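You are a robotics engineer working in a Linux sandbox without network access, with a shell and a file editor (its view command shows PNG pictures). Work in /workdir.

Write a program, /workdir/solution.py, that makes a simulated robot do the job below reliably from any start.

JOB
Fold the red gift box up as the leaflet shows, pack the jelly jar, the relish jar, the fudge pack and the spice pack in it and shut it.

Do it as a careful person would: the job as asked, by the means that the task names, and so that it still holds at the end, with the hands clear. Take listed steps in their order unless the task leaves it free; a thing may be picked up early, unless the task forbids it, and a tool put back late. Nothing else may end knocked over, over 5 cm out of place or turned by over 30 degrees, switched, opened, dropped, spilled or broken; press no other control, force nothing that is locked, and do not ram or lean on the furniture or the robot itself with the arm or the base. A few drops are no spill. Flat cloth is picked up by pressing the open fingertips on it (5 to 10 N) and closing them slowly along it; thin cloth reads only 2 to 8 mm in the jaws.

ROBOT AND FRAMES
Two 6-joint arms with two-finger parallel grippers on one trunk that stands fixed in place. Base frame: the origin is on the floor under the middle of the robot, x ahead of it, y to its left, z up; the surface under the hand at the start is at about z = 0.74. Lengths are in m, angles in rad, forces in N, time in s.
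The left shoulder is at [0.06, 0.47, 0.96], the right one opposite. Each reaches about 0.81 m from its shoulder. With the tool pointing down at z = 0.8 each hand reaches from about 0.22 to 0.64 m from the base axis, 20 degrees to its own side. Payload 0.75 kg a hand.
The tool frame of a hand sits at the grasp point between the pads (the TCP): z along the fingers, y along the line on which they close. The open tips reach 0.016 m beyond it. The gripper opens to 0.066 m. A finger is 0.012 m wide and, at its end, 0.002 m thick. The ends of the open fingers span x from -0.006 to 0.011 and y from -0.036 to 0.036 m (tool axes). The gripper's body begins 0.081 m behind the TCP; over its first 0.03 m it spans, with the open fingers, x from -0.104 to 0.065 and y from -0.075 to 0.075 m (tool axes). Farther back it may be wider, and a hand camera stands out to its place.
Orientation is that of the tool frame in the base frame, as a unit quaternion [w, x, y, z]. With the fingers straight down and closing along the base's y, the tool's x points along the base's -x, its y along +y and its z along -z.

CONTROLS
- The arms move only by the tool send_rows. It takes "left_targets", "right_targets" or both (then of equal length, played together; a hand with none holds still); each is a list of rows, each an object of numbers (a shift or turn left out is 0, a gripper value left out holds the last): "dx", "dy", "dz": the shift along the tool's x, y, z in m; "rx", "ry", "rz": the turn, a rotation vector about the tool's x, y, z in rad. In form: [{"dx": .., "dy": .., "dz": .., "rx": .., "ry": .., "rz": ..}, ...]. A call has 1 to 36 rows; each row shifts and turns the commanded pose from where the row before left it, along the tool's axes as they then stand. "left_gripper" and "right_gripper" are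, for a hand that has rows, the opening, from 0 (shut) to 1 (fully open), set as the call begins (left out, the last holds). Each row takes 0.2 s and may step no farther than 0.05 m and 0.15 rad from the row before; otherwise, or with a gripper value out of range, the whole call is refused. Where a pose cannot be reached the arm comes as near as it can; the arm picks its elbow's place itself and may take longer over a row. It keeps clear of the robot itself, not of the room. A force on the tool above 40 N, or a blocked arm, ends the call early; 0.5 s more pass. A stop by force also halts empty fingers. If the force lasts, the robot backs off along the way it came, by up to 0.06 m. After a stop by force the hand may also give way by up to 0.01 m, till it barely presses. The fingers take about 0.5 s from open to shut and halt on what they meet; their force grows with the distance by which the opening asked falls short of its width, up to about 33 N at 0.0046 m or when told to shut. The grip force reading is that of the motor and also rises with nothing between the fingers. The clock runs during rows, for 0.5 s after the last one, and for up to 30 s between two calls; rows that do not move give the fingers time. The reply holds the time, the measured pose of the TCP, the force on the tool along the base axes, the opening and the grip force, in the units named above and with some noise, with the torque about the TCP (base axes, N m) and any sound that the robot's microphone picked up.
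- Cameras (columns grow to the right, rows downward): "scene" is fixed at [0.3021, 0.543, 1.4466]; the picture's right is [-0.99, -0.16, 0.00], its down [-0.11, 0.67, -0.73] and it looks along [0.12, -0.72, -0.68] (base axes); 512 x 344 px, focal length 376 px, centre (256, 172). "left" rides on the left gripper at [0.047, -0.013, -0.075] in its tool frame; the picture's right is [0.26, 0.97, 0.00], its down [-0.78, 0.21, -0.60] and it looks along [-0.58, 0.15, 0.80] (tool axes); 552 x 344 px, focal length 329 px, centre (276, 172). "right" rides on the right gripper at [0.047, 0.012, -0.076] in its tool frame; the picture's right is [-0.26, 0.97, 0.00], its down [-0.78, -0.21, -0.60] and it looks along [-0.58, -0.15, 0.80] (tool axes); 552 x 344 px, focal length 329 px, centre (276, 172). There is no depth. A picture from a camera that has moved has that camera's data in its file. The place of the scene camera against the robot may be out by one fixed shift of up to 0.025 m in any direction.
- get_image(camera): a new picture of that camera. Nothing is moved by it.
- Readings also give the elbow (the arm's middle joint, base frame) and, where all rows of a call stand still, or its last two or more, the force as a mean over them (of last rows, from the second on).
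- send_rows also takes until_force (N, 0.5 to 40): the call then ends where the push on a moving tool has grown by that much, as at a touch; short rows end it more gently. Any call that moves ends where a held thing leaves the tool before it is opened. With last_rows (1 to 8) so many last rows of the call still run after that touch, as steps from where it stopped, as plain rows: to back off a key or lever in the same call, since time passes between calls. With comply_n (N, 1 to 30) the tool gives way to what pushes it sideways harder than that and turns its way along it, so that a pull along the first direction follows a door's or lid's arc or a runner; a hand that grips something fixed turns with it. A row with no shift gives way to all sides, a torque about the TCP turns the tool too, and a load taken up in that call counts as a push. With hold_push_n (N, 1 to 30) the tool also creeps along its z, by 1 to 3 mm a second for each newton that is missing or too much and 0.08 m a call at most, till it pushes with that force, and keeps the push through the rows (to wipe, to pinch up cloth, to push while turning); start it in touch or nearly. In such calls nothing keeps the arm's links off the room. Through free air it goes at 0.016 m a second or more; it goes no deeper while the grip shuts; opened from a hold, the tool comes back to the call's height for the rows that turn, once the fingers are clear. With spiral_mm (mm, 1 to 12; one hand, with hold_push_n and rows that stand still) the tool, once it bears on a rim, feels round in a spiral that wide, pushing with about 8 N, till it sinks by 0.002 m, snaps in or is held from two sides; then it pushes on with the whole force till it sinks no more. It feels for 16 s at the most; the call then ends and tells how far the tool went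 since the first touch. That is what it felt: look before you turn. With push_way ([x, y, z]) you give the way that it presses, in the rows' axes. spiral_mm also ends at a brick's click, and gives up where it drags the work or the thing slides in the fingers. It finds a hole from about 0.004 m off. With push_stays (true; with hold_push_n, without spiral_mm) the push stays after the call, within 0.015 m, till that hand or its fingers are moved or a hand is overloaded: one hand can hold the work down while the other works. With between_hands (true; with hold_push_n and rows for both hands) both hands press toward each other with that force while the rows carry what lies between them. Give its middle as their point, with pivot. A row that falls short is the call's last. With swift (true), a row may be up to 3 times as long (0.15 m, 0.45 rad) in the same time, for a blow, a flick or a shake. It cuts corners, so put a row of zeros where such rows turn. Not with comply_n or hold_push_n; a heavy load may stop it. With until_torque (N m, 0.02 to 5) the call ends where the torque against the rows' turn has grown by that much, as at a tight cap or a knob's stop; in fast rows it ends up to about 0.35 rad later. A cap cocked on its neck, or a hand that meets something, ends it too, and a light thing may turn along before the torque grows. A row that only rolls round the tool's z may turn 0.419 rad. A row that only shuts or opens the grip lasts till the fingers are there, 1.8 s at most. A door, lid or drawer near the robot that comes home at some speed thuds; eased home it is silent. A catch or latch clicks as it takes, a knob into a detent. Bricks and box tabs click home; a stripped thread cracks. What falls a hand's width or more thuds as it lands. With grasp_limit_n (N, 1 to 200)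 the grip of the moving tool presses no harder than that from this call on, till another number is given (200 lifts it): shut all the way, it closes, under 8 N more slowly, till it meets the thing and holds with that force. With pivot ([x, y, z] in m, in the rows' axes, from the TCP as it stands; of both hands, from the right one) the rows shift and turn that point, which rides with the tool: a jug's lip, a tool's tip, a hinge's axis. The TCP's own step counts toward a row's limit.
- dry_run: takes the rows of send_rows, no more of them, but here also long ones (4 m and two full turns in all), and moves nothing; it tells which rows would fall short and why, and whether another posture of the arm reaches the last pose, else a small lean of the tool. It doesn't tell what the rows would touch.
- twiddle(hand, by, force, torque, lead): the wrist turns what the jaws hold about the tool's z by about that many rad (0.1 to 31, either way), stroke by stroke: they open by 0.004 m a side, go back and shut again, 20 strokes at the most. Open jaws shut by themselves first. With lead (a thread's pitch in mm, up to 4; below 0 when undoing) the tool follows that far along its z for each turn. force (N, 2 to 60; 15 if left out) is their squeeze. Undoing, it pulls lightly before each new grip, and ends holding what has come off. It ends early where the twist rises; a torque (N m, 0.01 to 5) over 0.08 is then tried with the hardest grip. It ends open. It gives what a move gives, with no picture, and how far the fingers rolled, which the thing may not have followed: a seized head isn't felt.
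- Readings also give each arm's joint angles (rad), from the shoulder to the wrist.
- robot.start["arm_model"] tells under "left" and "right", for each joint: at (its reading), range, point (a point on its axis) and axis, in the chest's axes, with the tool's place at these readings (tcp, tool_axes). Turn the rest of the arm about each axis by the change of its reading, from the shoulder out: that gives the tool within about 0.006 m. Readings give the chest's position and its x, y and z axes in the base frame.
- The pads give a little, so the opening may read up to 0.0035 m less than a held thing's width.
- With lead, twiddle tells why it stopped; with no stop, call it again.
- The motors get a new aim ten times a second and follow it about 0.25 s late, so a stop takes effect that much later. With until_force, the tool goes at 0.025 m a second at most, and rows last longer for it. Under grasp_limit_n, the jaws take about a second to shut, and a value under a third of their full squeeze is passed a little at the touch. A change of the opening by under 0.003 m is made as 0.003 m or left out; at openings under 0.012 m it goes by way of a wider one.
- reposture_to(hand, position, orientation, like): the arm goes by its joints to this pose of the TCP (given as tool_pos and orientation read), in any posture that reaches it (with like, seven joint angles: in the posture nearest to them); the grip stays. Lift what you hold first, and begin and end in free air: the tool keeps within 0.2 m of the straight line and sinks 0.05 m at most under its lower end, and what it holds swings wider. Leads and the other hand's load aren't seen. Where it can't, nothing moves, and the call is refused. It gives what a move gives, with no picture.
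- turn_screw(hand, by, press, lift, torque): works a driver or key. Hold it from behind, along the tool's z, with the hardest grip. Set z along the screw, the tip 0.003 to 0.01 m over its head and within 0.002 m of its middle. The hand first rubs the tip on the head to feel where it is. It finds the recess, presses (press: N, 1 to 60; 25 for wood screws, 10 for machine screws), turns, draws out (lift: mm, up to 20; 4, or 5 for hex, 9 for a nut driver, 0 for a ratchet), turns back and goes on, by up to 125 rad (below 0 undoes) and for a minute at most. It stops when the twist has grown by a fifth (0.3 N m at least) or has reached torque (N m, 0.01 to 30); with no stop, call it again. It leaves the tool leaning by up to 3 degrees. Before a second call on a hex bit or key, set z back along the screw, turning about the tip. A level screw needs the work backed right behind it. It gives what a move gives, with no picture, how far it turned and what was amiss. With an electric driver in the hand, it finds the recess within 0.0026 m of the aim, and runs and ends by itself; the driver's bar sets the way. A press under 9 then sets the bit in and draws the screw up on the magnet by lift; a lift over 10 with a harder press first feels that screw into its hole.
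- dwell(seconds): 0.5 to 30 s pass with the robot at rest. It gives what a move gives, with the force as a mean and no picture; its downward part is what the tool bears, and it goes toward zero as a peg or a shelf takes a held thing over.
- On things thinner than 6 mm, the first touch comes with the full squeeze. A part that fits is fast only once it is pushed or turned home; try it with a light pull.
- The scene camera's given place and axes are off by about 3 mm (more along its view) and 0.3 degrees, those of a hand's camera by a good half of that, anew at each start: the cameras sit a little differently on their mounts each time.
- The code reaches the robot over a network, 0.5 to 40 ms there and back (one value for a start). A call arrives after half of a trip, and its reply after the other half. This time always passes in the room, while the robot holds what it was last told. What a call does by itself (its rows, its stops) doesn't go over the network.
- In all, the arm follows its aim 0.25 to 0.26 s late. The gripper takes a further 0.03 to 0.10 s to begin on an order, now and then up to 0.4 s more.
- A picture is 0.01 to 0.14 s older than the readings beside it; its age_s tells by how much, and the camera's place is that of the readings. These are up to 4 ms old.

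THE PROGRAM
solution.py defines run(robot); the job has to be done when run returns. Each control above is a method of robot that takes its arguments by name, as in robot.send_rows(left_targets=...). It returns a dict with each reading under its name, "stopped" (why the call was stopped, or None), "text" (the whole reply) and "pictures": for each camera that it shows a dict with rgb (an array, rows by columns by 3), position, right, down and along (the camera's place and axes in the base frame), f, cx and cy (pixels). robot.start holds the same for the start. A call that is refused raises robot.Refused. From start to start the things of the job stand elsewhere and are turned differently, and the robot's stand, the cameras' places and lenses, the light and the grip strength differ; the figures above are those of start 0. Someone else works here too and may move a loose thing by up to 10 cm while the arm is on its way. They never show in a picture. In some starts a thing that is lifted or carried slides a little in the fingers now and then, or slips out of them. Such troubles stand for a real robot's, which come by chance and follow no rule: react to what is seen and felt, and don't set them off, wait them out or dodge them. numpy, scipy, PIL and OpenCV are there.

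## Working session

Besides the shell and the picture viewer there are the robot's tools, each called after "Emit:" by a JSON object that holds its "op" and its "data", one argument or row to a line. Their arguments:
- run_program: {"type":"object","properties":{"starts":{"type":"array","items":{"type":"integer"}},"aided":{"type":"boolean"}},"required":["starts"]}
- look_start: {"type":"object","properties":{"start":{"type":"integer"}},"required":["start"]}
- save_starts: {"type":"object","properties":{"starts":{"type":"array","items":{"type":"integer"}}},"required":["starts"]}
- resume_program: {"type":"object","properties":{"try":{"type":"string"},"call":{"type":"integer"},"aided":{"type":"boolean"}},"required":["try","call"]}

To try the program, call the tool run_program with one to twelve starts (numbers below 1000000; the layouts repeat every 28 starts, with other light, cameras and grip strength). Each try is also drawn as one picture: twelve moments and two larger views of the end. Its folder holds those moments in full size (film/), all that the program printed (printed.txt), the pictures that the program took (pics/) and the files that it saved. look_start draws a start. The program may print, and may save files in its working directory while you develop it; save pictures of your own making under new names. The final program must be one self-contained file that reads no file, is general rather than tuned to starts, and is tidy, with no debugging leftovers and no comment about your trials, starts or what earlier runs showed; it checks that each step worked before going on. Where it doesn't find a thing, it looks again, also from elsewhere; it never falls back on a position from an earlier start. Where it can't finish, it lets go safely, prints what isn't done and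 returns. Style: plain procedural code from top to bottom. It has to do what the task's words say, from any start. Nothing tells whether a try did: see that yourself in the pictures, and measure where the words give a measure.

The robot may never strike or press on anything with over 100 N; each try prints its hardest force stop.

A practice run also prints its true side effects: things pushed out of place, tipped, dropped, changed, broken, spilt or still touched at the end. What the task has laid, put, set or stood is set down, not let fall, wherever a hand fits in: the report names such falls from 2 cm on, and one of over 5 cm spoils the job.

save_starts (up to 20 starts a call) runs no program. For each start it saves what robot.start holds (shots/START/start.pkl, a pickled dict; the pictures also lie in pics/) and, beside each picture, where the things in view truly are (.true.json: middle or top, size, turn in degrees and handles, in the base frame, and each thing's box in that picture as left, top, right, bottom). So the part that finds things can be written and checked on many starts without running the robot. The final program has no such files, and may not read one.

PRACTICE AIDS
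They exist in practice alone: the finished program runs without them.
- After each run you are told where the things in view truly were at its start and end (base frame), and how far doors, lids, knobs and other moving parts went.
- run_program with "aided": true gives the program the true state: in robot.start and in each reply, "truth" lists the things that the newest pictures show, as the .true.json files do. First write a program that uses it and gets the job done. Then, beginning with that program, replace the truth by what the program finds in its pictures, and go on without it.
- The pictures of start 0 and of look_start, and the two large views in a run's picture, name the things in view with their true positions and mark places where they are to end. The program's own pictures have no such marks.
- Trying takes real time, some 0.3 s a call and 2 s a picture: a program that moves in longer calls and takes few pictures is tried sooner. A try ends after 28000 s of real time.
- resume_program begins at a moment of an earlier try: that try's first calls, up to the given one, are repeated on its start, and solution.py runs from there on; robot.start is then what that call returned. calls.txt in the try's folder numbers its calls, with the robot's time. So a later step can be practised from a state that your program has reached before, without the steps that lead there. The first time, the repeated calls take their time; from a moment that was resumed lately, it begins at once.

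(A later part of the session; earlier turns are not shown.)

Emit:
{"op": "run_program", "data": {
  "starts": [18,7,13,23,25,38,40,52,34,36],
  "aided": true
}}

```text
start 18: the program ran to its end; ended at 912 s after 505 calls; force stops 1, the hardest at 40 N; side effects: none; picture: runs/072_start18/film.png
truly, at the start (base frame, m): red gift box middle [0.3, -0.069, 0.741], turned -98.0 degrees; jelly jar middle [0.582, 0.146, 0.76], turned -24.0 degrees; red gift box inside top [0.304, -0.07, 0.743], turned -98.0 degrees; relish jar middle [0.405, -0.35, 0.76], turned -102.0 degrees; fudge pack middle [0.566, 0.249, 0.75], turned -66.0 degrees; spice pack middle [0.575, -0.248, 0.75], turned 33.0 degrees; red gift box left wall top middle [0.322, 0.096, 0.741], turned to 0.0 degrees (shut 90.0, open 0.0); red gift box left inner wall middle [0.327, 0.131, 0.741], turned to 0.0 degrees (shut 90.0, open 0.0); red gift box left outer wall middle [0.318, 0.061, 0.741], turned to 0.0 degrees (shut 90.0, open 0.0); red gift box left back ear middle [0.411, 0.041, 0.741], turned to 0.0 degrees (shut 90.0, open 0.0); red gift box left front ear middle [0.222, 0.066, 0.741], turned to -0.0 degrees (shut 90.0, open 0.0); red gift box right outer wall middle [0.282, -0.199, 0.741], turned to 0.0 degrees (shut 90.0, open 0.0); red gift box right back ear middle [0.377, -0.204, 0.741], turned to 0.0 degrees (shut 90.0, open 0.0); red gift box right wall top middle [0.277, -0.234, 0.741], turned to 0.0 degrees (shut 90.0, open 0.0); red gift box back wall middle [0.396, -0.082, 0.741], turned to -0.0 degrees (shut 90.0, open 0.0); red gift box right inner wall middle [0.272, -0.269, 0.741], turned to 0.0 degrees (shut 90.0, open 0.0)
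truly, at the end (base frame, m): red gift box right wall top middle [0.423, -0.095, 0.807], turned to 88.9 degrees (shut 90.0, open 0.0); red gift box left wall top middle [0.425, 0.096, 0.807], turned to 88.8 degrees (shut 90.0, open 0.0); red gift box right outer wall middle [0.423, -0.098, 0.774], turned to 89.6 degrees (shut 90.0, open 0.0); red gift box right inner wall middle [0.423, -0.091, 0.775], turned to 90.4 degrees (shut 90.0, open 0.0); red gift box right lid wing middle [0.423, -0.085, 0.78], turned to 92.6 degrees (shut 90.0, open 0.0); red gift box left outer wall middle [0.425, 0.099, 0.774], turned to 89.6 degrees (shut 90.0, open 0.0); red gift box left inner wall middle [0.425, 0.092, 0.775], turned to 90.6 degrees (shut 90.0, open 0.0); red gift box left lid wing middle [0.425, 0.087, 0.78], turned to 92.0 degrees (shut 90.0, open 0.0); red gift box front wall middle [0.36, 0.001, 0.774], turned to 89.2 degrees (shut 90.0, open 0.0); red gift box lid middle [0.424, 0.001, 0.804], turned to 90.9 degrees (shut 90.0, open 0.0); red gift box back wall middle [0.487, 0.0, 0.774], turned to 91.1 degrees (shut 90.0, open 0.0)
truly, parts that move: red gift box left wall top turns from 90 (shut) to 0 (open) degrees: 0 at the start, -8 to 99.2 on the way, 88.8 at the end; red gift box left inner wall turns from 90 (shut) to 0 (open) degrees: 0 at the start, -9.7 to 111.8 on the way, 90.6 at the end; red gift box left outer wall turns from 90 (shut) to 0 (open) degrees: 0 at the start, -4.1 to 90.4 on the way, 89.6 at the end; red gift box left back ear turns from 90 (shut) to 0 (open) degrees: 0 at the start, -26.5 to 151.5 on the way, 89.6 at the end; red gift box left front ear turns from 90 (shut) to 0 (open) degrees: -0 at the start, -27.2 to 156.7 on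 the way, 89.6 at the end; red gift box right outer wall turns from 90 (shut) to 0 (open) degrees: 0 at the start, -4 to 90.4 on the way, 89.6 at the end; red gift box right back ear turns from 90 (shut) to 0 (open) degrees: 0 at the start, -7.2 to 152.2 on the way, 89.6 at the end; red gift box right wall top turns from 90 (shut) to 0 (open) degrees: 0 at the start, -9.5 to 99.3 on the way, 88.9 at the end
The box is folded, packed and shut.

start 7: the program ran to its end; ended at 964 s after 538 calls; force stops 1, the hardest at 40 N; side effects: none; picture: runs/072_start7/film.png
truly, at the start (base frame, m): red gift box middle [0.279, 0.069, 0.741], turned -111.0 degrees; jelly jar middle [0.488, 0.238, 0.76], turned -173.0 degrees; red gift box inside top [0.283, 0.067, 0.743], turned -111.0 degrees; relish jar middle [0.524, -0.275, 0.76], turned 70.0 degrees; fudge pack middle [0.499, 0.313, 0.75], turned 53.0 degrees; spice pack middle [0.31, -0.254, 0.75], turned 51.0 degrees; red gift box left outer wall middle [0.326, 0.191, 0.741], turned to 0.0 degrees (shut 90.0, open 0.0); red gift box left back ear middle [0.412, 0.15, 0.741], turned to 0.0 degrees (shut 90.0, open 0.0); red gift box left wall top middle [0.339, 0.225, 0.741], turned to 0.0 degrees (shut 90.0, open 0.0); red gift box left inner wall middle [0.351, 0.258, 0.741], turned to 0.0 degrees (shut 90.0, open 0.0); red gift box left front ear middle [0.234, 0.218, 0.741], turned to -0.0 degrees (shut 90.0, open 0.0); red gift box back wall middle [0.369, 0.034, 0.741], turned to -0.0 degrees (shut 90.0, open 0.0); red gift box left lid wing middle [0.499, 0.104, 0.741], turned to 0.0 degrees (shut 90.0, open 0.0); red gift box front wall middle [0.189, 0.103, 0.741], turned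 to 0.0 degrees (shut 90.0, open 0.0); red gift box lid middle [0.458, 0.0, 0.741], turned to -0.0 degrees (shut 90.0, open 0.0); red gift box right wall top middle [0.219, -0.087, 0.741], turned to 0.0 degrees (shut 90.0, open 0.0)
truly, at the end (base frame, m): red gift box middle [0.408, 0.005, 0.741], turned -89.0 degrees; red gift box left wall top middle [0.406, 0.1, 0.807], turned to 88.6 degrees (shut 90.0, open 0.0); red gift box right wall top middle [0.41, -0.09, 0.807], turned to 88.9 degrees (shut 90.0, open 0.0); red gift box left outer wall middle [0.406, 0.103, 0.774], turned to 89.6 degrees (shut 90.0, open 0.0); red gift box right outer wall middle [0.41, -0.094, 0.774], turned to 89.6 degrees (shut 90.0, open 0.0); red gift box left inner wall middle [0.406, 0.096, 0.775], turned to 90.8 degrees (shut 90.0, open 0.0); red gift box left lid wing middle [0.407, 0.091, 0.78], turned to 91.4 degrees (shut 90.0, open 0.0); red gift box right inner wall middle [0.409, -0.086, 0.775], turned to 90.4 degrees (shut 90.0, open 0.0); red gift box right lid wing middle [0.409, -0.081, 0.78], turned to 91.4 degrees (shut 90.0, open 0.0); red gift box front wall middle [0.343, 0.004, 0.774], turned to 89.2 degrees (shut 90.0, open 0.0); red gift box lid middle [0.408, 0.005, 0.804], turned to 90.9 degrees (shut 90.0, open 0.0); red gift box back wall middle [0.471, 0.006, 0.774], turned to 91.2 degrees (shut 90.0, open 0.0)
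truly, parts that move: red gift box left outer wall turns from 90 (shut) to 0 (open) degrees: 0 at the start, -3.8 to 90.4 on the way, 89.6 at the end; red gift box left back ear turns from 90 (shut) to 0 (open) degrees: 0 at the start, -26.6 to 148 on the way, 89.6 at the end; red gift box left wall top turns from 90 (shut) to 0 (open) degrees: 0 at the start, -6.8 to 98.9 on the way, 88.6 at the end; red gift box left inner wall turns from 90 (shut) to 0 (open) degrees: 0 at the start, -5.4 to 110.5 on the way, 90.8 at the end; red gift box left front ear turns from 90 (shut) to 0 (open) degrees: -0 at the start, -27.8 to 172 on the way, 89.6 at the end; red gift box back wall turns from 90 (shut) to 0 (open) degrees: -0 at the start, -0 to 139.4 on the way, 91.2 at the end; red gift box left lid wing turns from 90 (shut) to 0 (open) degrees: 0 at the start, -0.3 to 153.2 on the way, 91.4 at the end; red gift box front wall turns from 90 (shut) to 0 (open) degrees: 0 at the start, 0 to 92.1 on the way, 89.2 at the end
The box is folded, packed and shut.

start 13: the program ran to its end; ended at 926 s after 524 calls; force stops 0; side effects: none; picture: runs/072_start13/film.png
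truly, at the start (base frame, m): red gift box middle [0.273, 0.051, 0.741], turned -96.0 degrees; jelly jar middle [0.529, 0.206, 0.76], turned 178.0 degrees; red gift box inside top [0.277, 0.051, 0.743], turned -96.0 degrees; relish jar middle [0.546, -0.205, 0.76], turned 164.0 degrees; fudge pack middle [0.491, 0.297, 0.75], turned 91.0 degrees; spice pack middle [0.362, -0.266, 0.75], turned 132.0 degrees; red gift box right back ear middle [0.355, -0.082, 0.741], turned to 0.0 degrees (shut 90.0, open 0.0); red gift box right inner wall middle [0.252, -0.15, 0.741], turned to 0.0 degrees (shut 90.0, open 0.0); red gift box right outer wall middle [0.26, -0.079, 0.741], turned to 0.0 degrees (shut 90.0, open 0.0); red gift box right lid wing middle [0.453, -0.08, 0.741], turned to 0.0 degrees (shut 90.0, open 0.0); red gift box left back ear middle [0.381, 0.164, 0.741], turned to 0.0 degrees (shut 90.0, open 0.0); red gift box back wall middle [0.37, 0.041, 0.741], turned to -0.0 degrees (shut 90.0, open 0.0); red gift box left wall top middle [0.291, 0.217, 0.741], turned to 0.0 degrees (shut 90.0, open 0.0); red gift box left outer wall middle [0.287, 0.181, 0.741], turned to 0.0 degrees (shut 90.0, open 0.0); red gift box left inner wall middle [0.294, 0.252, 0.741], turned to 0.0 degrees (shut 90.0, open 0.0); red gift box left lid wing middle [0.476, 0.142, 0.741], turned to 0.0 degrees (shut 90.0, open 0.0)
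truly, at the end (base frame, m): red gift box left wall top middle [0.418, 0.093, 0.807], turned to 89.8 degrees (shut 90.0, open 0.0); red gift box right wall top middle [0.421, -0.097, 0.807], turned to 88.3 degrees (shut 90.0, open 0.0); red gift box left outer wall middle [0.418, 0.097, 0.774], turned to 89.6 degrees (shut 90.0, open 0.0); red gift box left inner wall middle [0.418, 0.09, 0.775], turned to 89.6 degrees (shut 90.0, open 0.0); red gift box right outer wall middle [0.422, -0.1, 0.774], turned to 89.6 degrees (shut 90.0, open 0.0); red gift box left lid wing middle [0.418, 0.084, 0.78], turned to 92.8 degrees (shut 90.0, open 0.0); red gift box right inner wall middle [0.421, -0.093, 0.775], turned to 91.1 degrees (shut 90.0, open 0.0); red gift box right lid wing middle [0.421, -0.088, 0.78], turned to 91.2 degrees (shut 90.0, open 0.0); red gift box front wall middle [0.355, -0.003, 0.774], turned to 89.3 degrees (shut 90.0, open 0.0); red gift box lid middle [0.42, -0.002, 0.804], turned to 91.0 degrees (shut 90.0, open 0.0); red gift box back wall middle [0.483, -0.001, 0.774], turned to 91.1 degrees (shut 90.0, open 0.0)
truly, parts that move: red gift box right back ear turns from 90 (shut) to 0 (open) degrees: 0 at the start, -7.2 to 146.7 on the way, 89.6 at the end; red gift box right inner wall turns from 90 (shut) to 0 (open) degrees: 0 at the start, 0 to 111.3 on the way, 91.1 at the end; red gift box right outer wall turns from 90 (shut) to 0 (open) degrees: 0 at the start, -3.6 to 90.4 on the way, 89.6 at the end; red gift box right lid wing turns from 90 (shut) to 0 (open) degrees: 0 at the start, 0 to 153 on the way, 91.2 at the end; red gift box left back ear turns from 90 (shut) to 0 (open) degrees: 0 at the start, -27 to 147.1 on the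 way, 89.6 at the end; red gift box back wall turns from 90 (shut) to 0 (open) degrees: -0 at the start, -0 to 139.5 on the way, 91.1 at the end; red gift box left wall top turns from 90 (shut) to 0 (open) degrees: 0 at the start, -12.1 to 99.2 on the way, 89.8 at the end; red gift box left outer wall turns from 90 (shut) to 0 (open) degrees: 0 at the start, -2.8 to 90.4 on the way, 89.6 at the end
The box is folded, packed and shut.

start 23: the program ran to its end; ended at 938 s after 538 calls; force stops 0; side effects: none; picture: runs/072_start23/film.png
truly, at the start (base frame, m): red gift box middle [0.33, 0.036, 0.741], turned -117.0 degrees; jelly jar middle [0.441, 0.276, 0.76], turned 0.0 degrees; red gift box inside top [0.333, 0.034, 0.743], turned -117.0 degrees; relish jar middle [0.637, -0.193, 0.76], turned -137.0 degrees; fudge pack middle [0.582, 0.141, 0.75], turned 107.0 degrees; spice pack middle [0.555, -0.261, 0.75], turned -88.0 degrees; red gift box right back ear middle [0.358, -0.118, 0.741], turned to 0.0 degrees (shut 90.0, open 0.0); red gift box right lid wing middle [0.45, -0.151, 0.741], turned to 0.0 degrees (shut 90.0, open 0.0); red gift box left outer wall middle [0.39, 0.152, 0.741], turned to 0.0 degrees (shut 90.0, open 0.0); red gift box left front ear middle [0.302, 0.19, 0.741], turned to -0.0 degrees (shut 90.0, open 0.0); red gift box right outer wall middle [0.27, -0.08, 0.741], turned to 0.0 degrees (shut 90.0, open 0.0); red gift box back wall middle [0.416, -0.008, 0.741], turned to -0.0 degrees (shut 90.0, open 0.0); red gift box lid middle [0.5, -0.052, 0.741], turned to -0.0 degrees (shut 90.0, open 0.0); red gift box right wall top middle [0.253, -0.112, 0.741], turned to 0.0 degrees (shut 90.0,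 open 0.0); red gift box right inner wall middle [0.237, -0.144, 0.741], turned to 0.0 degrees (shut 90.0, open 0.0); red gift box left wall top middle [0.406, 0.184, 0.741], turned to 0.0 degrees (shut 90.0, open 0.0)
truly, at the end (base frame, m): red gift box middle [0.429, 0.004, 0.741], turned -88.0 degrees; red gift box left wall top middle [0.426, 0.099, 0.807], turned to 83.9 degrees (shut 90.0, open 0.0); red gift box right wall top middle [0.432, -0.091, 0.807], turned to 88.2 degrees (shut 90.0, open 0.0); red gift box right outer wall middle [0.432, -0.094, 0.774], turned to 89.6 degrees (shut 90.0, open 0.0); red gift box left outer wall middle [0.426, 0.103, 0.774], turned to 89.6 degrees (shut 90.0, open 0.0); red gift box right inner wall middle [0.432, -0.087, 0.775], turned to 91.2 degrees (shut 90.0, open 0.0); red gift box right lid wing middle [0.432, -0.082, 0.78], turned to 91.4 degrees (shut 90.0, open 0.0); red gift box left inner wall middle [0.426, 0.095, 0.775], turned to 95.4 degrees (shut 90.0, open 0.0); red gift box left lid wing middle [0.426, 0.09, 0.78], turned to 92.2 degrees (shut 90.0, open 0.0); red gift box front wall middle [0.365, 0.002, 0.774], turned to 89.2 degrees (shut 90.0, open 0.0); red gift box lid middle [0.429, 0.004, 0.805], turned to 90.6 degrees (shut 90.0, open 0.0); red gift box back wall middle [0.492, 0.006, 0.774], turned to 91.1 degrees (shut 90.0, open 0.0)
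truly, parts that move: red gift box right back ear turns from 90 (shut) to 0 (open) degrees: 0 at the start, -6.8 to 149 on the way, 89.6 at the end; red gift box right lid wing turns from 90 (shut) to 0 (open) degrees: 0 at the start, 0 to 153.2 on the way, 91.4 at the end; red gift box left outer wall turns from 90 (shut) to 0 (open) degrees: 0 at the start, -3.8 to 90.4 on the way, 89.6 at the end; red gift box left front ear turns from 90 (shut) to 0 (open) degrees: -0 at the start, -23 to 164.4 on the way, 89.6 at the end; red gift box right outer wall turns from 90 (shut) to 0 (open) degrees: 0 at the start, -2.4 to 90.5 on the way, 89.6 at the end; red gift box back wall turns from 90 (shut) to 0 (open) degrees: -0 at the start, -0 to 139.1 on the way, 91.1 at the end; red gift box lid turns from 90 (shut) to 0 (open) degrees: -0 at the start, -2.7 to 90.7 on the way, 90.6 at the end; red gift box right wall top turns from 90 (shut) to 0 (open) degrees: 0 at the start, -7.8 to 98.9 on the way, 88.2 at the end
The box is folded, packed and shut.

start 25: the program ran to its end; ended at 893 s after 508 calls; force stops 0; side effects: none; picture: runs/072_start25/film.png
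truly, at the start (base frame, m): red gift box middle [0.295, -0.053, 0.741], turned -72.0 degrees; jelly jar middle [0.435, 0.18, 0.76], turned 146.0 degrees; red gift box inside top [0.299, -0.051, 0.743], turned -72.0 degrees; relish jar middle [0.605, -0.196, 0.76], turned -109.0 degrees; fudge pack middle [0.538, 0.192, 0.75], turned 53.0 degrees; spice pack middle [0.369, -0.338, 0.75], turned -150.0 degrees; red gift box left back ear middle [0.347, 0.094, 0.741], turned to 0.0 degrees (shut 90.0, open 0.0); red gift box left outer wall middle [0.254, 0.072, 0.741], turned to 0.0 degrees (shut 90.0, open 0.0); red gift box left lid wing middle [0.443, 0.113, 0.741], turned to 0.0 degrees (shut 90.0, open 0.0); red gift box left wall top middle [0.243, 0.106, 0.741], turned to 0.0 degrees (shut 90.0, open 0.0); red gift box left inner wall middle [0.232, 0.14, 0.741], turned to 0.0 degrees (shut 90.0, open 0.0); red gift box back wall middle [0.387, -0.023, 0.741], turned to -0.0 degrees (shut 90.0, open 0.0); red gift box lid middle [0.477, 0.007, 0.741], turned to -0.0 degrees (shut 90.0, open 0.0); red gift box right outer wall middle [0.335, -0.177, 0.741], turned to 0.0 degrees (shut 90.0, open 0.0); red gift box right wall top middle [0.346, -0.211, 0.741], turned to 0.0 degrees (shut 90.0, open 0.0); red gift box left front ear middle [0.166, 0.035, 0.741], turned to -0.0 degrees (shut 90.0, open 0.0)
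truly, at the end (base frame, m): red gift box left wall top middle [0.423, 0.092, 0.807], turned to 90.1 degrees (shut 90.0, open 0.0); red gift box right wall top middle [0.425, -0.099, 0.807], turned to 88.7 degrees (shut 90.0, open 0.0); red gift box left outer wall middle [0.423, 0.095, 0.774], turned to 89.6 degrees (shut 90.0, open 0.0); red gift box right outer wall middle [0.425, -0.102, 0.774], turned to 89.6 degrees (shut 90.0, open 0.0); red gift box left lid wing middle [0.423, 0.083, 0.78], turned to 91.7 degrees (shut 90.0, open 0.0); red gift box right inner wall middle [0.425, -0.095, 0.775], turned to 90.7 degrees (shut 90.0, open 0.0); red gift box right lid wing middle [0.425, -0.09, 0.78], turned to 91.5 degrees (shut 90.0, open 0.0); red gift box front wall middle [0.36, -0.004, 0.774], turned to 89.2 degrees (shut 90.0, open 0.0); red gift box lid middle [0.424, -0.003, 0.804], turned to 90.9 degrees (shut 90.0, open 0.0); red gift box back wall middle [0.487, -0.003, 0.774], turned to 91.1 degrees (shut 90.0, open 0.0)
truly, parts that move: red gift box left back ear turns from 90 (shut) to 0 (open) degrees: 0 at the start, -27.1 to 153.5 on the way, 89.6 at the end; red gift box left outer wall turns from 90 (shut) to 0 (open) degrees: 0 at the start, -4.1 to 90.4 on the way, 89.6 at the end; red gift box left lid wing turns from 90 (shut) to 0 (open) degrees: 0 at the start, -0.5 to 153.7 on the way, 91.7 at the end; red gift box left wall top turns from 90 (shut) to 0 (open) degrees: 0 at the start, -7.9 to 99.2 on the way, 90.1 at the end; red gift box left inner wall turns from 90 (shut) to 0 (open) degrees: 0 at the start, -2.9 to 110.3 on the way, 89.2 at the end; red gift box back wall turns from 90 (shut) to 0 (open) degrees: -0 at the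 start, -0 to 139.7 on the way, 91.1 at the end; red gift box lid turns from 90 (shut) to 0 (open) degrees: -0 at the start, -5.2 to 90.9 on the way, 90.9 at the end; red gift box right outer wall turns from 90 (shut) to 0 (open) degrees: 0 at the start, -4.8 to 90.4 on the way, 89.6 at the end
The box is folded, packed and shut.

start 38: the program ran to its end; ended at 956 s after 555 calls; force stops 0; side effects: none; picture: runs/072_start38/film.png
truly, at the start (base frame, m): red gift box middle [0.3, 0.078, 0.741], turned -114.0 degrees; jelly jar middle [0.439, 0.339, 0.76], turned 57.0 degrees; red gift box inside top [0.303, 0.077, 0.743], turned -114.0 degrees; relish jar middle [0.636, -0.104, 0.76], turned -114.0 degrees; fudge pack middle [0.498, 0.232, 0.75], turned -2.0 degrees; spice pack middle [0.384, -0.214, 0.75], turned -153.0 degrees; red gift box right outer wall middle [0.246, -0.041, 0.741], turned to 0.0 degrees (shut 90.0, open 0.0); red gift box right wall top middle [0.231, -0.074, 0.741], turned to 0.0 degrees (shut 90.0, open 0.0); red gift box right back ear middle [0.336, -0.073, 0.741], turned to 0.0 degrees (shut 90.0, open 0.0); red gift box left outer wall middle [0.353, 0.198, 0.741], turned to 0.0 degrees (shut 90.0, open 0.0); red gift box right inner wall middle [0.217, -0.106, 0.741], turned to 0.0 degrees (shut 90.0, open 0.0); red gift box left front ear middle [0.264, 0.23, 0.741], turned to -0.0 degrees (shut 90.0, open 0.0); red gift box left wall top middle [0.368, 0.231, 0.741], turned to 0.0 degrees (shut 90.0, open 0.0); red gift box front wall middle [0.212, 0.118, 0.741], turned to 0.0 degrees (shut 90.0, open 0.0); red gift box left inner wall middle [0.383, 0.263, 0.741], turned to 0.0 degrees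 (shut 90.0, open 0.0); red gift box right front ear middle [0.162, 0.005, 0.741], turned to -0.0 degrees (shut 90.0, open 0.0)
truly, at the end (base frame, m): red gift box left wall top middle [0.416, 0.1, 0.807], turned to 88.5 degrees (shut 90.0, open 0.0); red gift box right wall top middle [0.423, -0.09, 0.807], turned to 87.2 degrees (shut 90.0, open 0.0); red gift box left outer wall middle [0.416, 0.103, 0.774], turned to 89.6 degrees (shut 90.0, open 0.0); red gift box left inner wall middle [0.416, 0.096, 0.775], turned to 90.8 degrees (shut 90.0, open 0.0); red gift box left lid wing middle [0.416, 0.091, 0.78], turned to 91.0 degrees (shut 90.0, open 0.0); red gift box right outer wall middle [0.423, -0.094, 0.774], turned to 89.6 degrees (shut 90.0, open 0.0); red gift box right inner wall middle [0.423, -0.086, 0.775], turned to 92.1 degrees (shut 90.0, open 0.0); red gift box right lid wing middle [0.423, -0.082, 0.78], turned to 90.4 degrees (shut 90.0, open 0.0); red gift box front wall middle [0.355, 0.002, 0.774], turned to 89.2 degrees (shut 90.0, open 0.0); red gift box lid middle [0.42, 0.005, 0.804], turned to 90.9 degrees (shut 90.0, open 0.0); red gift box back wall middle [0.483, 0.007, 0.774], turned to 91.1 degrees (shut 90.0, open 0.0)
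truly, parts that move: red gift box right outer wall turns from 90 (shut) to 0 (open) degrees: 0 at the start, -2.9 to 90.4 on the way, 89.6 at the end; red gift box right wall top turns from 90 (shut) to 0 (open) degrees: 0 at the start, -1.6 to 93.5 on the way, 87.2 at the end; red gift box right back ear turns from 90 (shut) to 0 (open) degrees: 0 at the start, -6.8 to 147.8 on the way, 89.6 at the end; red gift box left outer wall turns from 90 (shut) to 0 (open) degrees: 0 at the start, -5.8 to 90.4 on the way, 89.6 at the end; red gift box right inner wall turns from 90 (shut) to 0 (open) degrees: 0 at the start, 0 to 111.4 on the way, 92.1 at the end; red gift box left front ear turns from 90 (shut) to 0 (open) degrees: -0 at the start, -20.9 to 151.9 on the way, 89.6 at the end; red gift box left wall top turns from 90 (shut) to 0 (open) degrees: 0 at the start, -0.5 to 99.4 on the way, 88.5 at the end; red gift box front wall turns from 90 (shut) to 0 (open) degrees: 0 at the start, 0 to 92.1 on the way, 89.2 at the end
The box is folded, packed and shut.

start 40: the program ran to its end; ended at 1027 s after 579 calls; force stops 3, the hardest at 54 N; side effects: gift box lid is still touched; gift box left side is still touched; gift box flap is still touched; picture: runs/072_start40/film.png
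truly, at the start (base frame, m): red gift box middle [0.328, 0.074, 0.741], turned -103.0 degrees; jelly jar middle [0.483, 0.253, 0.76], turned -33.0 degrees; red gift box inside top [0.332, 0.074, 0.743], turned -103.0 degrees; relish jar middle [0.471, -0.144, 0.76], turned 17.0 degrees; fudge pack middle [0.503, 0.336, 0.75], turned 127.0 degrees; spice pack middle [0.592, -0.14, 0.75], turned -69.0 degrees; red gift box right back ear middle [0.394, -0.067, 0.741], turned to 0.0 degrees (shut 90.0, open 0.0); red gift box right outer wall middle [0.299, -0.053, 0.741], turned to 0.0 degrees (shut 90.0, open 0.0); red gift box right wall top middle [0.291, -0.088, 0.741], turned to 0.0 degrees (shut 90.0, open 0.0); red gift box left inner wall middle [0.373, 0.272, 0.741], turned to 0.0 degrees (shut 90.0, open 0.0); red gift box left wall top middle [0.365, 0.237, 0.741], turned to 0.0 degrees (shut 90.0, open 0.0); red gift box left back ear middle [0.449, 0.174, 0.741], turned to 0.0 degrees (shut 90.0, open 0.0); red gift box right inner wall middle [0.283, -0.123, 0.741], turned to 0.0 degrees (shut 90.0, open 0.0); red gift box left outer wall middle [0.357, 0.202, 0.741], turned to 0.0 degrees (shut 90.0, open 0.0); red gift box back wall middle [0.422, 0.053, 0.741], turned to -0.0 degrees (shut 90.0, open 0.0); red gift box right front ear middle [0.208, -0.025, 0.741], turned to -0.0 degrees (shut 90.0, open 0.0)
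truly, at the end (base frame, m): red gift box middle [0.306, -0.199, 0.772], turned -32.0 degrees; jelly jar middle [0.275, -0.173, 0.8], turned 28.0 degrees; red gift box lid middle [0.309, -0.195, 0.919], turned to -10.7 degrees (shut 90.0, open 0.0); red gift box tuck flap middle [0.284, -0.235, 0.988], turned to 52.4 degrees (shut 90.0, open 0.0); red gift box left lid wing middle [0.223, -0.168, 0.913], turned to 88.3 degrees (shut 90.0, open 0.0); red gift box right lid wing middle [0.404, -0.254, 0.92], turned to -5.1 degrees (shut 90.0, open 0.0); red gift box back wall middle [0.328, -0.165, 0.831], turned to 90.1 degrees (shut 90.0, open 0.0); red gift box left wall top middle [0.209, -0.175, 0.829], turned to 87.6 degrees (shut 90.0, open 0.0); red gift box left outer wall middle [0.215, -0.16, 0.801], turned to 89.6 degrees (shut 90.0, open 0.0)
truly, parts that move: red gift box right back ear turns from 90 (shut) to 0 (open) degrees: 0 at the start, -6.6 to 148.8 on the way, 89.6 at the end; red gift box right outer wall turns from 90 (shut) to 0 (open) degrees: 0 at the start, -1.1 to 90.5 on the way, 89.6 at the end; red gift box right wall top turns from 90 (shut) to 0 (open) degrees: 0 at the start, -0.3 to 98.6 on the way, 93.2 at the end; red gift box left inner wall turns from 90 (shut) to 0 (open) degrees: 0 at the start, 0 to 106.5 on the way, 91.8 at the end; red gift box left wall top turns from 90 (shut) to 0 (open) degrees: 0 at the start, -0.3 to 99 on the way, 87.6 at the end; red gift box left back ear turns from 90 (shut) to 0 (open) degrees: 0 at the start, -27.5 to 146.3 on the way, 89.6 at the end; red gift box right inner wall turns from 90 (shut) to 0 (open) degrees: 0 at the start, 0 to 110.9 on the way, 86.2 at the end; red gift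 box left outer wall turns from 90 (shut) to 0 (open) degrees: 0 at the start, -3 to 90.4 on the way, 89.6 at the end
Stopped: a hand met something on its way. Not done: shut the lid.
The hands are not quite clear: a hand met something on its way.

start 52: the program ran to its end; ended at 966 s after 555 calls; force stops 0; side effects: none; picture: runs/072_start52/film.png
truly, at the start (base frame, m): red gift box middle [0.293, 0.028, 0.741], turned -96.0 degrees; jelly jar middle [0.492, 0.311, 0.76], turned 5.0 degrees; red gift box inside top [0.297, 0.028, 0.743], turned -96.0 degrees; relish jar middle [0.299, -0.237, 0.76], turned -107.0 degrees; fudge pack middle [0.54, 0.2, 0.75], turned 149.0 degrees; spice pack middle [0.655, -0.14, 0.75], turned -61.0 degrees; red gift box left outer wall middle [0.305, 0.158, 0.741], turned to 0.0 degrees (shut 90.0, open 0.0); red gift box left wall top middle [0.309, 0.194, 0.741], turned to 0.0 degrees (shut 90.0, open 0.0); red gift box left back ear middle [0.399, 0.142, 0.741], turned to 0.0 degrees (shut 90.0, open 0.0); red gift box left inner wall middle [0.312, 0.229, 0.741], turned to 0.0 degrees (shut 90.0, open 0.0); red gift box left front ear middle [0.21, 0.16, 0.741], turned to -0.0 degrees (shut 90.0, open 0.0); red gift box back wall middle [0.389, 0.019, 0.741], turned to -0.0 degrees (shut 90.0, open 0.0); red gift box front wall middle [0.197, 0.037, 0.741], turned to 0.0 degrees (shut 90.0, open 0.0); red gift box right outer wall middle [0.28, -0.102, 0.741], turned to 0.0 degrees (shut 90.0, open 0.0); red gift box right wall top middle [0.276, -0.138, 0.741], turned to 0.0 degrees (shut 90.0, open 0.0); red gift box left lid wing middle [0.495, 0.12, 0.741], turned to 0.0 degrees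 (shut 90.0, open 0.0)
truly, at the end (base frame, m): red gift box middle [0.424, 0.01, 0.741], turned -89.0 degrees; red gift box left wall top middle [0.422, 0.105, 0.807], turned to 87.7 degrees (shut 90.0, open 0.0); red gift box right wall top middle [0.426, -0.086, 0.807], turned to 88.8 degrees (shut 90.0, open 0.0); red gift box left outer wall middle [0.422, 0.108, 0.774], turned to 89.6 degrees (shut 90.0, open 0.0); red gift box left lid wing middle [0.422, 0.097, 0.78], turned to 89.3 degrees (shut 90.0, open 0.0); red gift box left inner wall middle [0.422, 0.101, 0.775], turned to 91.6 degrees (shut 90.0, open 0.0); red gift box right outer wall middle [0.426, -0.089, 0.774], turned to 89.6 degrees (shut 90.0, open 0.0); red gift box right inner wall middle [0.426, -0.082, 0.775], turned to 90.5 degrees (shut 90.0, open 0.0); red gift box right lid wing middle [0.426, -0.076, 0.78], turned to 92.8 degrees (shut 90.0, open 0.0); red gift box front wall middle [0.359, 0.008, 0.774], turned to 89.2 degrees (shut 90.0, open 0.0); red gift box lid middle [0.424, 0.01, 0.804], turned to 90.9 degrees (shut 90.0, open 0.0); red gift box back wall middle [0.487, 0.011, 0.774], turned to 91.2 degrees (shut 90.0, open 0.0)
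truly, parts that move: red gift box left outer wall turns from 90 (shut) to 0 (open) degrees: 0 at the start, -5.8 to 90.4 on the way, 89.6 at the end; red gift box left wall top turns from 90 (shut) to 0 (open) degrees: 0 at the start, -0.3 to 98.9 on the way, 87.7 at the end; red gift box left back ear turns from 90 (shut) to 0 (open) degrees: 0 at the start, -26.3 to 146.4 on the way, 89.6 at the end; red gift box left inner wall turns from 90 (shut) to 0 (open) degrees: 0 at the start, -0.1 to 112.3 on the way, 91.6 at the end; red gift box left front ear turns from 90 (shut) to 0 (open) degrees: -0 at the start, -24.8 to 148.1 on the way, 89.6 at the end; red gift box back wall turns from 90 (shut) to 0 (open) degrees: -0 at the start, -0 to 139.8 on the way, 91.2 at the end; red gift box front wall turns from 90 (shut) to 0 (open) degrees: 0 at the start, -0.1 to 92.1 on the way, 89.2 at the end; red gift box right outer wall turns from 90 (shut) to 0 (open) degrees: 0 at the start, -5.8 to 90.4 on the way, 89.6 at the end
The box is folded, packed and shut.

start 34: the program ran to its end; ended at 919 s after 519 calls; force stops 0; side effects: none; picture: runs/072_start34/film.png
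truly, at the start (base frame, m): red gift box middle [0.261, 0.029, 0.741], turned -84.0 degrees; jelly jar middle [0.406, 0.219, 0.76], turned 19.0 degrees; red gift box inside top [0.265, 0.029, 0.743], turned -84.0 degrees; relish jar middle [0.394, -0.228, 0.76], turned -144.0 degrees; fudge pack middle [0.581, 0.223, 0.75], turned -32.0 degrees; spice pack middle [0.478, -0.177, 0.75], turned 113.0 degrees; red gift box left back ear middle [0.344, 0.161, 0.741], turned to 0.0 degrees (shut 90.0, open 0.0); red gift box left lid wing middle [0.442, 0.158, 0.741], turned to 0.0 degrees (shut 90.0, open 0.0); red gift box left outer wall middle [0.249, 0.159, 0.741], turned to 0.0 degrees (shut 90.0, open 0.0); red gift box back wall middle [0.358, 0.038, 0.741], turned to -0.0 degrees (shut 90.0, open 0.0); red gift box left wall top middle [0.245, 0.195, 0.741], turned to 0.0 degrees (shut 90.0, open 0.0); red gift box lid middle [0.452, 0.047, 0.741], turned to -0.0 degrees (shut 90.0, open 0.0); red gift box left inner wall middle [0.242, 0.23, 0.741], turned to 0.0 degrees (shut 90.0, open 0.0); red gift box tuck flap middle [0.543, 0.056, 0.741], turned to -0.0 degrees (shut 90.0, open 0.0); red gift box left front ear middle [0.155, 0.143, 0.741], turned to -0.0 degrees (shut 90.0, open 0.0); red gift box right outer wall middle [0.274, -0.102, 0.741], turned to 0.0 degrees (shut 90.0, open 0.0)
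truly, at the end (base frame, m): red gift box right wall top middle [0.417, -0.094, 0.807], turned to 87.4 degrees (shut 90.0, open 0.0); red gift box left wall top middle [0.417, 0.097, 0.807], turned to 88.0 degrees (shut 90.0, open 0.0); red gift box right outer wall middle [0.417, -0.097, 0.774], turned to 89.6 degrees (shut 90.0, open 0.0); red gift box left outer wall middle [0.417, 0.1, 0.774], turned to 89.6 degrees (shut 90.0, open 0.0); red gift box right inner wall middle [0.417, -0.09, 0.775], turned to 92.0 degrees (shut 90.0, open 0.0); red gift box right lid wing middle [0.417, -0.084, 0.78], turned to 92.1 degrees (shut 90.0, open 0.0); red gift box left lid wing middle [0.417, 0.089, 0.78], turned to 90.2 degrees (shut 90.0, open 0.0); red gift box front wall middle [0.352, 0.002, 0.774], turned to 89.2 degrees (shut 90.0, open 0.0); red gift box lid middle [0.417, 0.002, 0.804], turned to 90.9 degrees (shut 90.0, open 0.0); red gift box back wall middle [0.48, 0.002, 0.774], turned to 91.2 degrees (shut 90.0, open 0.0)
truly, parts that move: red gift box left back ear turns from 90 (shut) to 0 (open) degrees: 0 at the start, -26.5 to 147.3 on the way, 89.6 at the end; red gift box left lid wing turns from 90 (shut) to 0 (open) degrees: 0 at the start, -0.4 to 151.4 on the way, 90.2 at the end; red gift box left outer wall turns from 90 (shut) to 0 (open) degrees: 0 at the start, -5.1 to 90.4 on the way, 89.6 at the end; red gift box back wall turns from 90 (shut) to 0 (open) degrees: -0 at the start, -0 to 139.5 on the way, 91.2 at the end; red gift box left wall top turns from 90 (shut) to 0 (open) degrees: 0 at the start, -0.2 to 98.9 on the way, 88 at the end; red gift box lid turns from 90 (shut) to 0 (open) degrees: -0 at the start, -3.5 to 90.9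 on the way, 90.9 at the end; red gift box left inner wall turns from 90 (shut) to 0 (open) degrees: 0 at the start, -0.1 to 110.4 on the way, 91.4 at the end; red gift box tuck flap turns from 90 (shut) to 0 (open) degrees: -0 at the start, -0.2 to 128 on the way, 88.7 at the end
The box is folded, packed and shut.

start 36: the program ran to its end; ended at 915 s after 531 calls; force stops 0; side effects: none; picture: runs/072_start36/film.png
truly, at the start (base frame, m): red gift box middle [0.313, 0.049, 0.741], turned -93.0 degrees; jelly jar middle [0.411, 0.368, 0.76], turned -17.0 degrees; red gift box inside top [0.317, 0.048, 0.743], turned -93.0 degrees; relish jar middle [0.425, -0.154, 0.76], turned 55.0 degrees; fudge pack middle [0.491, 0.259, 0.75], turned -37.0 degrees; spice pack middle [0.544, -0.162, 0.75], turned 83.0 degrees; red gift box right outer wall middle [0.305, -0.082, 0.741], turned to 0.0 degrees (shut 90.0, open 0.0); red gift box right wall top middle [0.303, -0.118, 0.741], turned to 0.0 degrees (shut 90.0, open 0.0); red gift box right back ear middle [0.401, -0.08, 0.741], turned to 0.0 degrees (shut 90.0, open 0.0); red gift box right inner wall middle [0.301, -0.153, 0.741], turned to 0.0 degrees (shut 90.0, open 0.0); red gift box right front ear middle [0.211, -0.069, 0.741], turned to -0.0 degrees (shut 90.0, open 0.0); red gift box back wall middle [0.41, 0.043, 0.741], turned to -0.0 degrees (shut 90.0, open 0.0); red gift box right lid wing middle [0.499, -0.074, 0.741], turned to 0.0 degrees (shut 90.0, open 0.0); red gift box left inner wall middle [0.325, 0.25, 0.741], turned to 0.0 degrees (shut 90.0, open 0.0); red gift box front wall middle [0.217, 0.054, 0.741], turned to 0.0 degrees (shut 90.0, open 0.0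); red gift box left wall top middle [0.323, 0.215, 0.741], turned to 0.0 degrees (shut 90.0, open 0.0)
truly, at the end (base frame, m): red gift box left wall top middle [0.429, 0.098, 0.807], turned to 88.4 degrees (shut 90.0, open 0.0); red gift box right wall top middle [0.424, -0.092, 0.807], turned to 88.1 degrees (shut 90.0, open 0.0); red gift box left outer wall middle [0.429, 0.101, 0.774], turned to 89.6 degrees (shut 90.0, open 0.0); red gift box right outer wall middle [0.424, -0.096, 0.774], turned to 89.6 degrees (shut 90.0, open 0.0); red gift box left inner wall middle [0.429, 0.094, 0.775], turned to 91.0 degrees (shut 90.0, open 0.0); red gift box left lid wing middle [0.429, 0.089, 0.78], turned to 90.5 degrees (shut 90.0, open 0.0); red gift box right inner wall middle [0.424, -0.089, 0.775], turned to 91.3 degrees (shut 90.0, open 0.0); red gift box right lid wing middle [0.424, -0.083, 0.78], turned to 91.7 degrees (shut 90.0, open 0.0); red gift box front wall middle [0.362, 0.005, 0.774], turned to 89.2 degrees (shut 90.0, open 0.0); red gift box lid middle [0.427, 0.003, 0.804], turned to 90.9 degrees (shut 90.0, open 0.0); red gift box back wall middle [0.49, 0.001, 0.774], turned to 91.1 degrees (shut 90.0, open 0.0)
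truly, parts that move: red gift box right outer wall turns from 90 (shut) to 0 (open) degrees: 0 at the start, -3.4 to 90.4 on the way, 89.6 at the end; red gift box right wall top turns from 90 (shut) to 0 (open) degrees: 0 at the start, -7.1 to 98.7 on the way, 88.1 at the end; red gift box right back ear turns from 90 (shut) to 0 (open) degrees: 0 at the start, -6.8 to 148.9 on the way, 89.6 at the end; red gift box right inner wall turns from 90 (shut) to 0 (open) degrees: 0 at the start, -6.2 to 112.1 on the way, 91.3 at the end; red gift box right front ear turns from 90 (shut) to 0 (open) degrees: -0 at the start, -31 to 153.8 on the way, 89.6 at the end; red gift box back wall turns from 90 (shut) to 0 (open) degrees: -0 at the start, -0 to 139.2 on the way, 91.1 at the end; red gift box right lid wing turns from 90 (shut) to 0 (open) degrees: 0 at the start, 0 to 153.9 on the way, 91.7 at the end; red gift box left inner wall turns from 90 (shut) to 0 (open) degrees: 0 at the start, -0.7 to 107.3 on the way, 91 at the end
The box is folded, packed and shut.
```

```bash
cd /workdir; ls runs | tail -15; awk '/== step3/{f=1} f' runs/072_start40/dev.txt | cut -c1-220 | head -120
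```

```text
070_start40
070_start47
070_start52
070_start7
071_start40
072_start13
072_start18
072_start23
072_start25
072_start34
072_start36
072_start38
072_start40
072_start52
072_start7
444 778s == step3  | 420 1 741 y1 t0
448 787s   pinch [ 58.2  61.2 232.1] g2.0 [-8.  4.  0.]  | 420 1 741 y1 t0
453 808s   over [ 62.7  72.8 132.8] g0.0 [ -4. -13.   5.] lid=-2 tuck=2 rw=53 | 415 23 742 y-3 t0
   see 457 look share 0.88 err [ 0.6  2.  -0.3] lt-8 li+9 rt-9 ri+10 *rw-2
462 835s   over [ 37.3  46.8 133.1] g0.0 [-5. -4.  2.] tuck=3 rw=126 | 419 3 741 y3 t0
   BAD 466 look share 0.90 err [ 0.4  1.5 -0.4] lt-8 li+9 rt-9 ri+10 *rw+21
   see 472 find_box share 0.89 err [ 0.   1.4 -0.4] lt-8 li+9 rt-9 ri+10 rw+21
476 858s   pinch [ 62.6  61.7 233.5] g2.0 [-9. -5.  1.] rw=75 | 419 2 741 y3 t0
481 879s   over [ 38.4  48.1 133.3] g0.0 [-5.  3.  2.] lw=149 rw=75 | 416 -1 741 y3 t0
   see 485 look share 0.90 err [-0.2  0.4  0.1] lt-8 li+9 *lw+4 rt-9 ri+10 rw+21
485 884s == wings lw=89 rw=75 | 417 0 741 y3 t0
491 903s   bent [ 38.6  60.5 193. ] g2.2 [-6. -5.  6.] lid=-3 tuck=93 lw=89 rw=75 | 417 0 741 y4 t0
   see 497 look share 0.85 err [ 0.5  0.8 -0.5] *tuck-2 lt-8 li+9 rt-9 ri+10 rw+21
497 911s == creased tuck=54 lw=89 rw=75? | 417 0 741 y4 t0
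501 921s   at 15 68 [ -8.3   0.3 195.2] g56.8 [10. 12. -0.] lid=12 tuck=76 lw=89 rw=75 | 417 0 741 y4 t0
503 923s   at 32 84 [-35.6   0.9 161.5] g57.9 [8. 8. 7.] lid=22 tuck=93 lw=89 rw=74 | 417 0 741 y4 t0
505 925s   at 43 104 [-28.9   2.6 138.3] g58.5 [ 4.  2. 13.] lid=23 tuck=110 lw=89 rw=74 | 417 0 741 y4 t0
   ! call 506 ['shut_lid', 'tuck_in', 'move'] ['stopped in row 4 (right hand): the held thing left the tool; the commanded pose is now the measured one']
509 930s   at 50 124 [-28.9   3.1 109.7] g48.4 [ 1. -3.  8.] lid=13 tuck=127 lw=89 rw=73 | 383 -2 741 y2 t0
   ! call 510 ['shut_lid', 'tuck_in', 'move'] ['stopped in row 3 (right hand): the held thing left the tool; the commanded pose is now the measured one']
513 934s   at 58 128 [-33.8   2.3  97.6] g46.4 [ 8. 11.  4.] lid=13 tuck=119 lw=89 rw=73 | 374 -2 741 y2 t0
515 935s   at 66 122 [-36.4   1.4  95.2] g47.1 [ 8. 10.  5.] lid=16 tuck=118 lw=89 rw=73 | 373 -2 741 y2 t0
517 937s   at 73 111 [-40.2  -0.3  97.2] g52.1 [ -6. -12.  16.] lid=15 tuck=109 lw=89 rw=73 | 373 -2 742 y2 t0
519 939s   at 79 98 [-43.6  -1.2  99.1] g56.1 [ -6. -10.  20.] lid=15 tuck=96 lw=89 rw=73 | 374 -2 741 y2 t0
522 941s   pressed [ 14.   -2.1 113.2] g57.0 [ 0. -6. 35.] lid=2 tuck=94 lw=89 rw=73 | 370 -4 741 y4 t0
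   ! call 524 ['shut_lid', 'tuck_in', 'move'] ['stopped in row 6 (right hand): the held thing left the tool; the commanded pose is now the measured one']
   BAD 542 find_box share 0.67 err [18.4  2.6  4.4] *lid+10 *tuck+46 lt-8 li+8 rt-13 ri+14 rw+101
549 984s   at 15 68 [-12.9  -0.7 193.9] g57.2 [-2. -1.  4.] lid=7? tuck=84 lw=88 rw=-5? | 252 -163 741 y-8 t0
551 986s   at 32 84 [-39.5  -1.6 156.3] g57.2 [1. 0. 6.] lid=7? tuck=109 lw=88 rw=-5? | 252 -163 741 y-8 t0
553 988s   at 43 104 [-38.3  -1.8 125.9] g58.5 [ 3. -1.  7.] lid=20 tuck=114 lw=88 rw=-5? | 252 -163 741 y-7 t0
   ! call 554 ['shut_lid', 'tuck_in', 'move'] ['stopped in row 4 (right hand): the held thing left the tool; the commanded pose is now the measured one']
557 994s   at 50 124 [-29.2  -1.9 108.3] g51.5 [5. 4. 7.] lid=18 tuck=127 lw=88 rw=-5? | 245 -162 741 y-4 t0
   ! call 558 ['shut_lid', 'tuck_in', 'move'] ['stopped in row 3 (right hand): the held thing left the tool; the commanded pose is now the measured one']
   ! call 559 ['drive', 'renew_push', 'move'] ["left hand out of reach, approached as far as the arm can: row 1 (row 1: the arm would meet the robot's body; short by 0.008 m and 0.017 rad)"]
561 998s   at 58 128 [-29.   -1.1  96.1] g48.6 [ 7. -1.  9.] lid=21 tuck=128 lw=88 rw=-5? | 241 -162 741 y-1 t0
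563 1000s   at 66 122 [-30.3  -1.6  93.4] g49.5 [10.  3. 14.] lid=23 tuck=128 lw=88 rw=-5? | 241 -162 741 y-1 t0
565 1001s   at 73 111 [-37.3  -0.9  90.2] g60.3 [ -1. -11.  30.] lid=23 tuck=110 lw=88 rw=-5? | 240 -163 741 y0 t0
   ! call 566 ['shut_lid', 'tuck_in', 'move'] ['stopped in row 3 (right hand): the force on the tool passed its limit at 54 N (the readings are from after the stop); the commanded pose is now the measured one']
567 1002s   at 79 98 [-34.9  -1.6  93.9] g55.4 [4. 2. 3.] lid=18 tuck=113 lw=88 rw=-5? | 240 -163 741 y0 t0
   ! call 568 ['shut_lid', 'tuck_in', 'move'] ['stopped in row 1 (right hand): the held thing left the tool; the commanded pose is now the measured one']
   ! call 569 ['shut_lid', 'tuck_in', 'move'] ['stopped in row 7 (right hand): the force on the tool passed its limit at 41 N (the readings are from after the stop); the commanded pose is now the measured one']
   ! call 570 ['shut_lid', 'tuck_in', 'move'] ['stopped in row 3 (right hand): the force on the tool passed its limit at 42 N (the readings are from after the stop); the commanded pose is now the measured one']
571 1006s   pressed [ 28.5  -8.6 113.5] g55.2 [ 1. -1.  2.] lid=5? tuck=88 lw=88 rw=-5? | 239 -163 741 y0 t0
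   ! call 574 ['<lambda>', 'go_home', 'travel'] ['stopped in row 9 (right hand): the arm was blocked; the commanded pose is now the measured one']
   ! call 579 ['<lambda>', 'go_home', 'travel'] ['stopped in row 13 (right hand): the arm was blocked; the commanded pose is now the measured one']
579 1027s END lid=5? tuck=53 lw=88 rw=-5? | 306 -199 772 y58 t29
```

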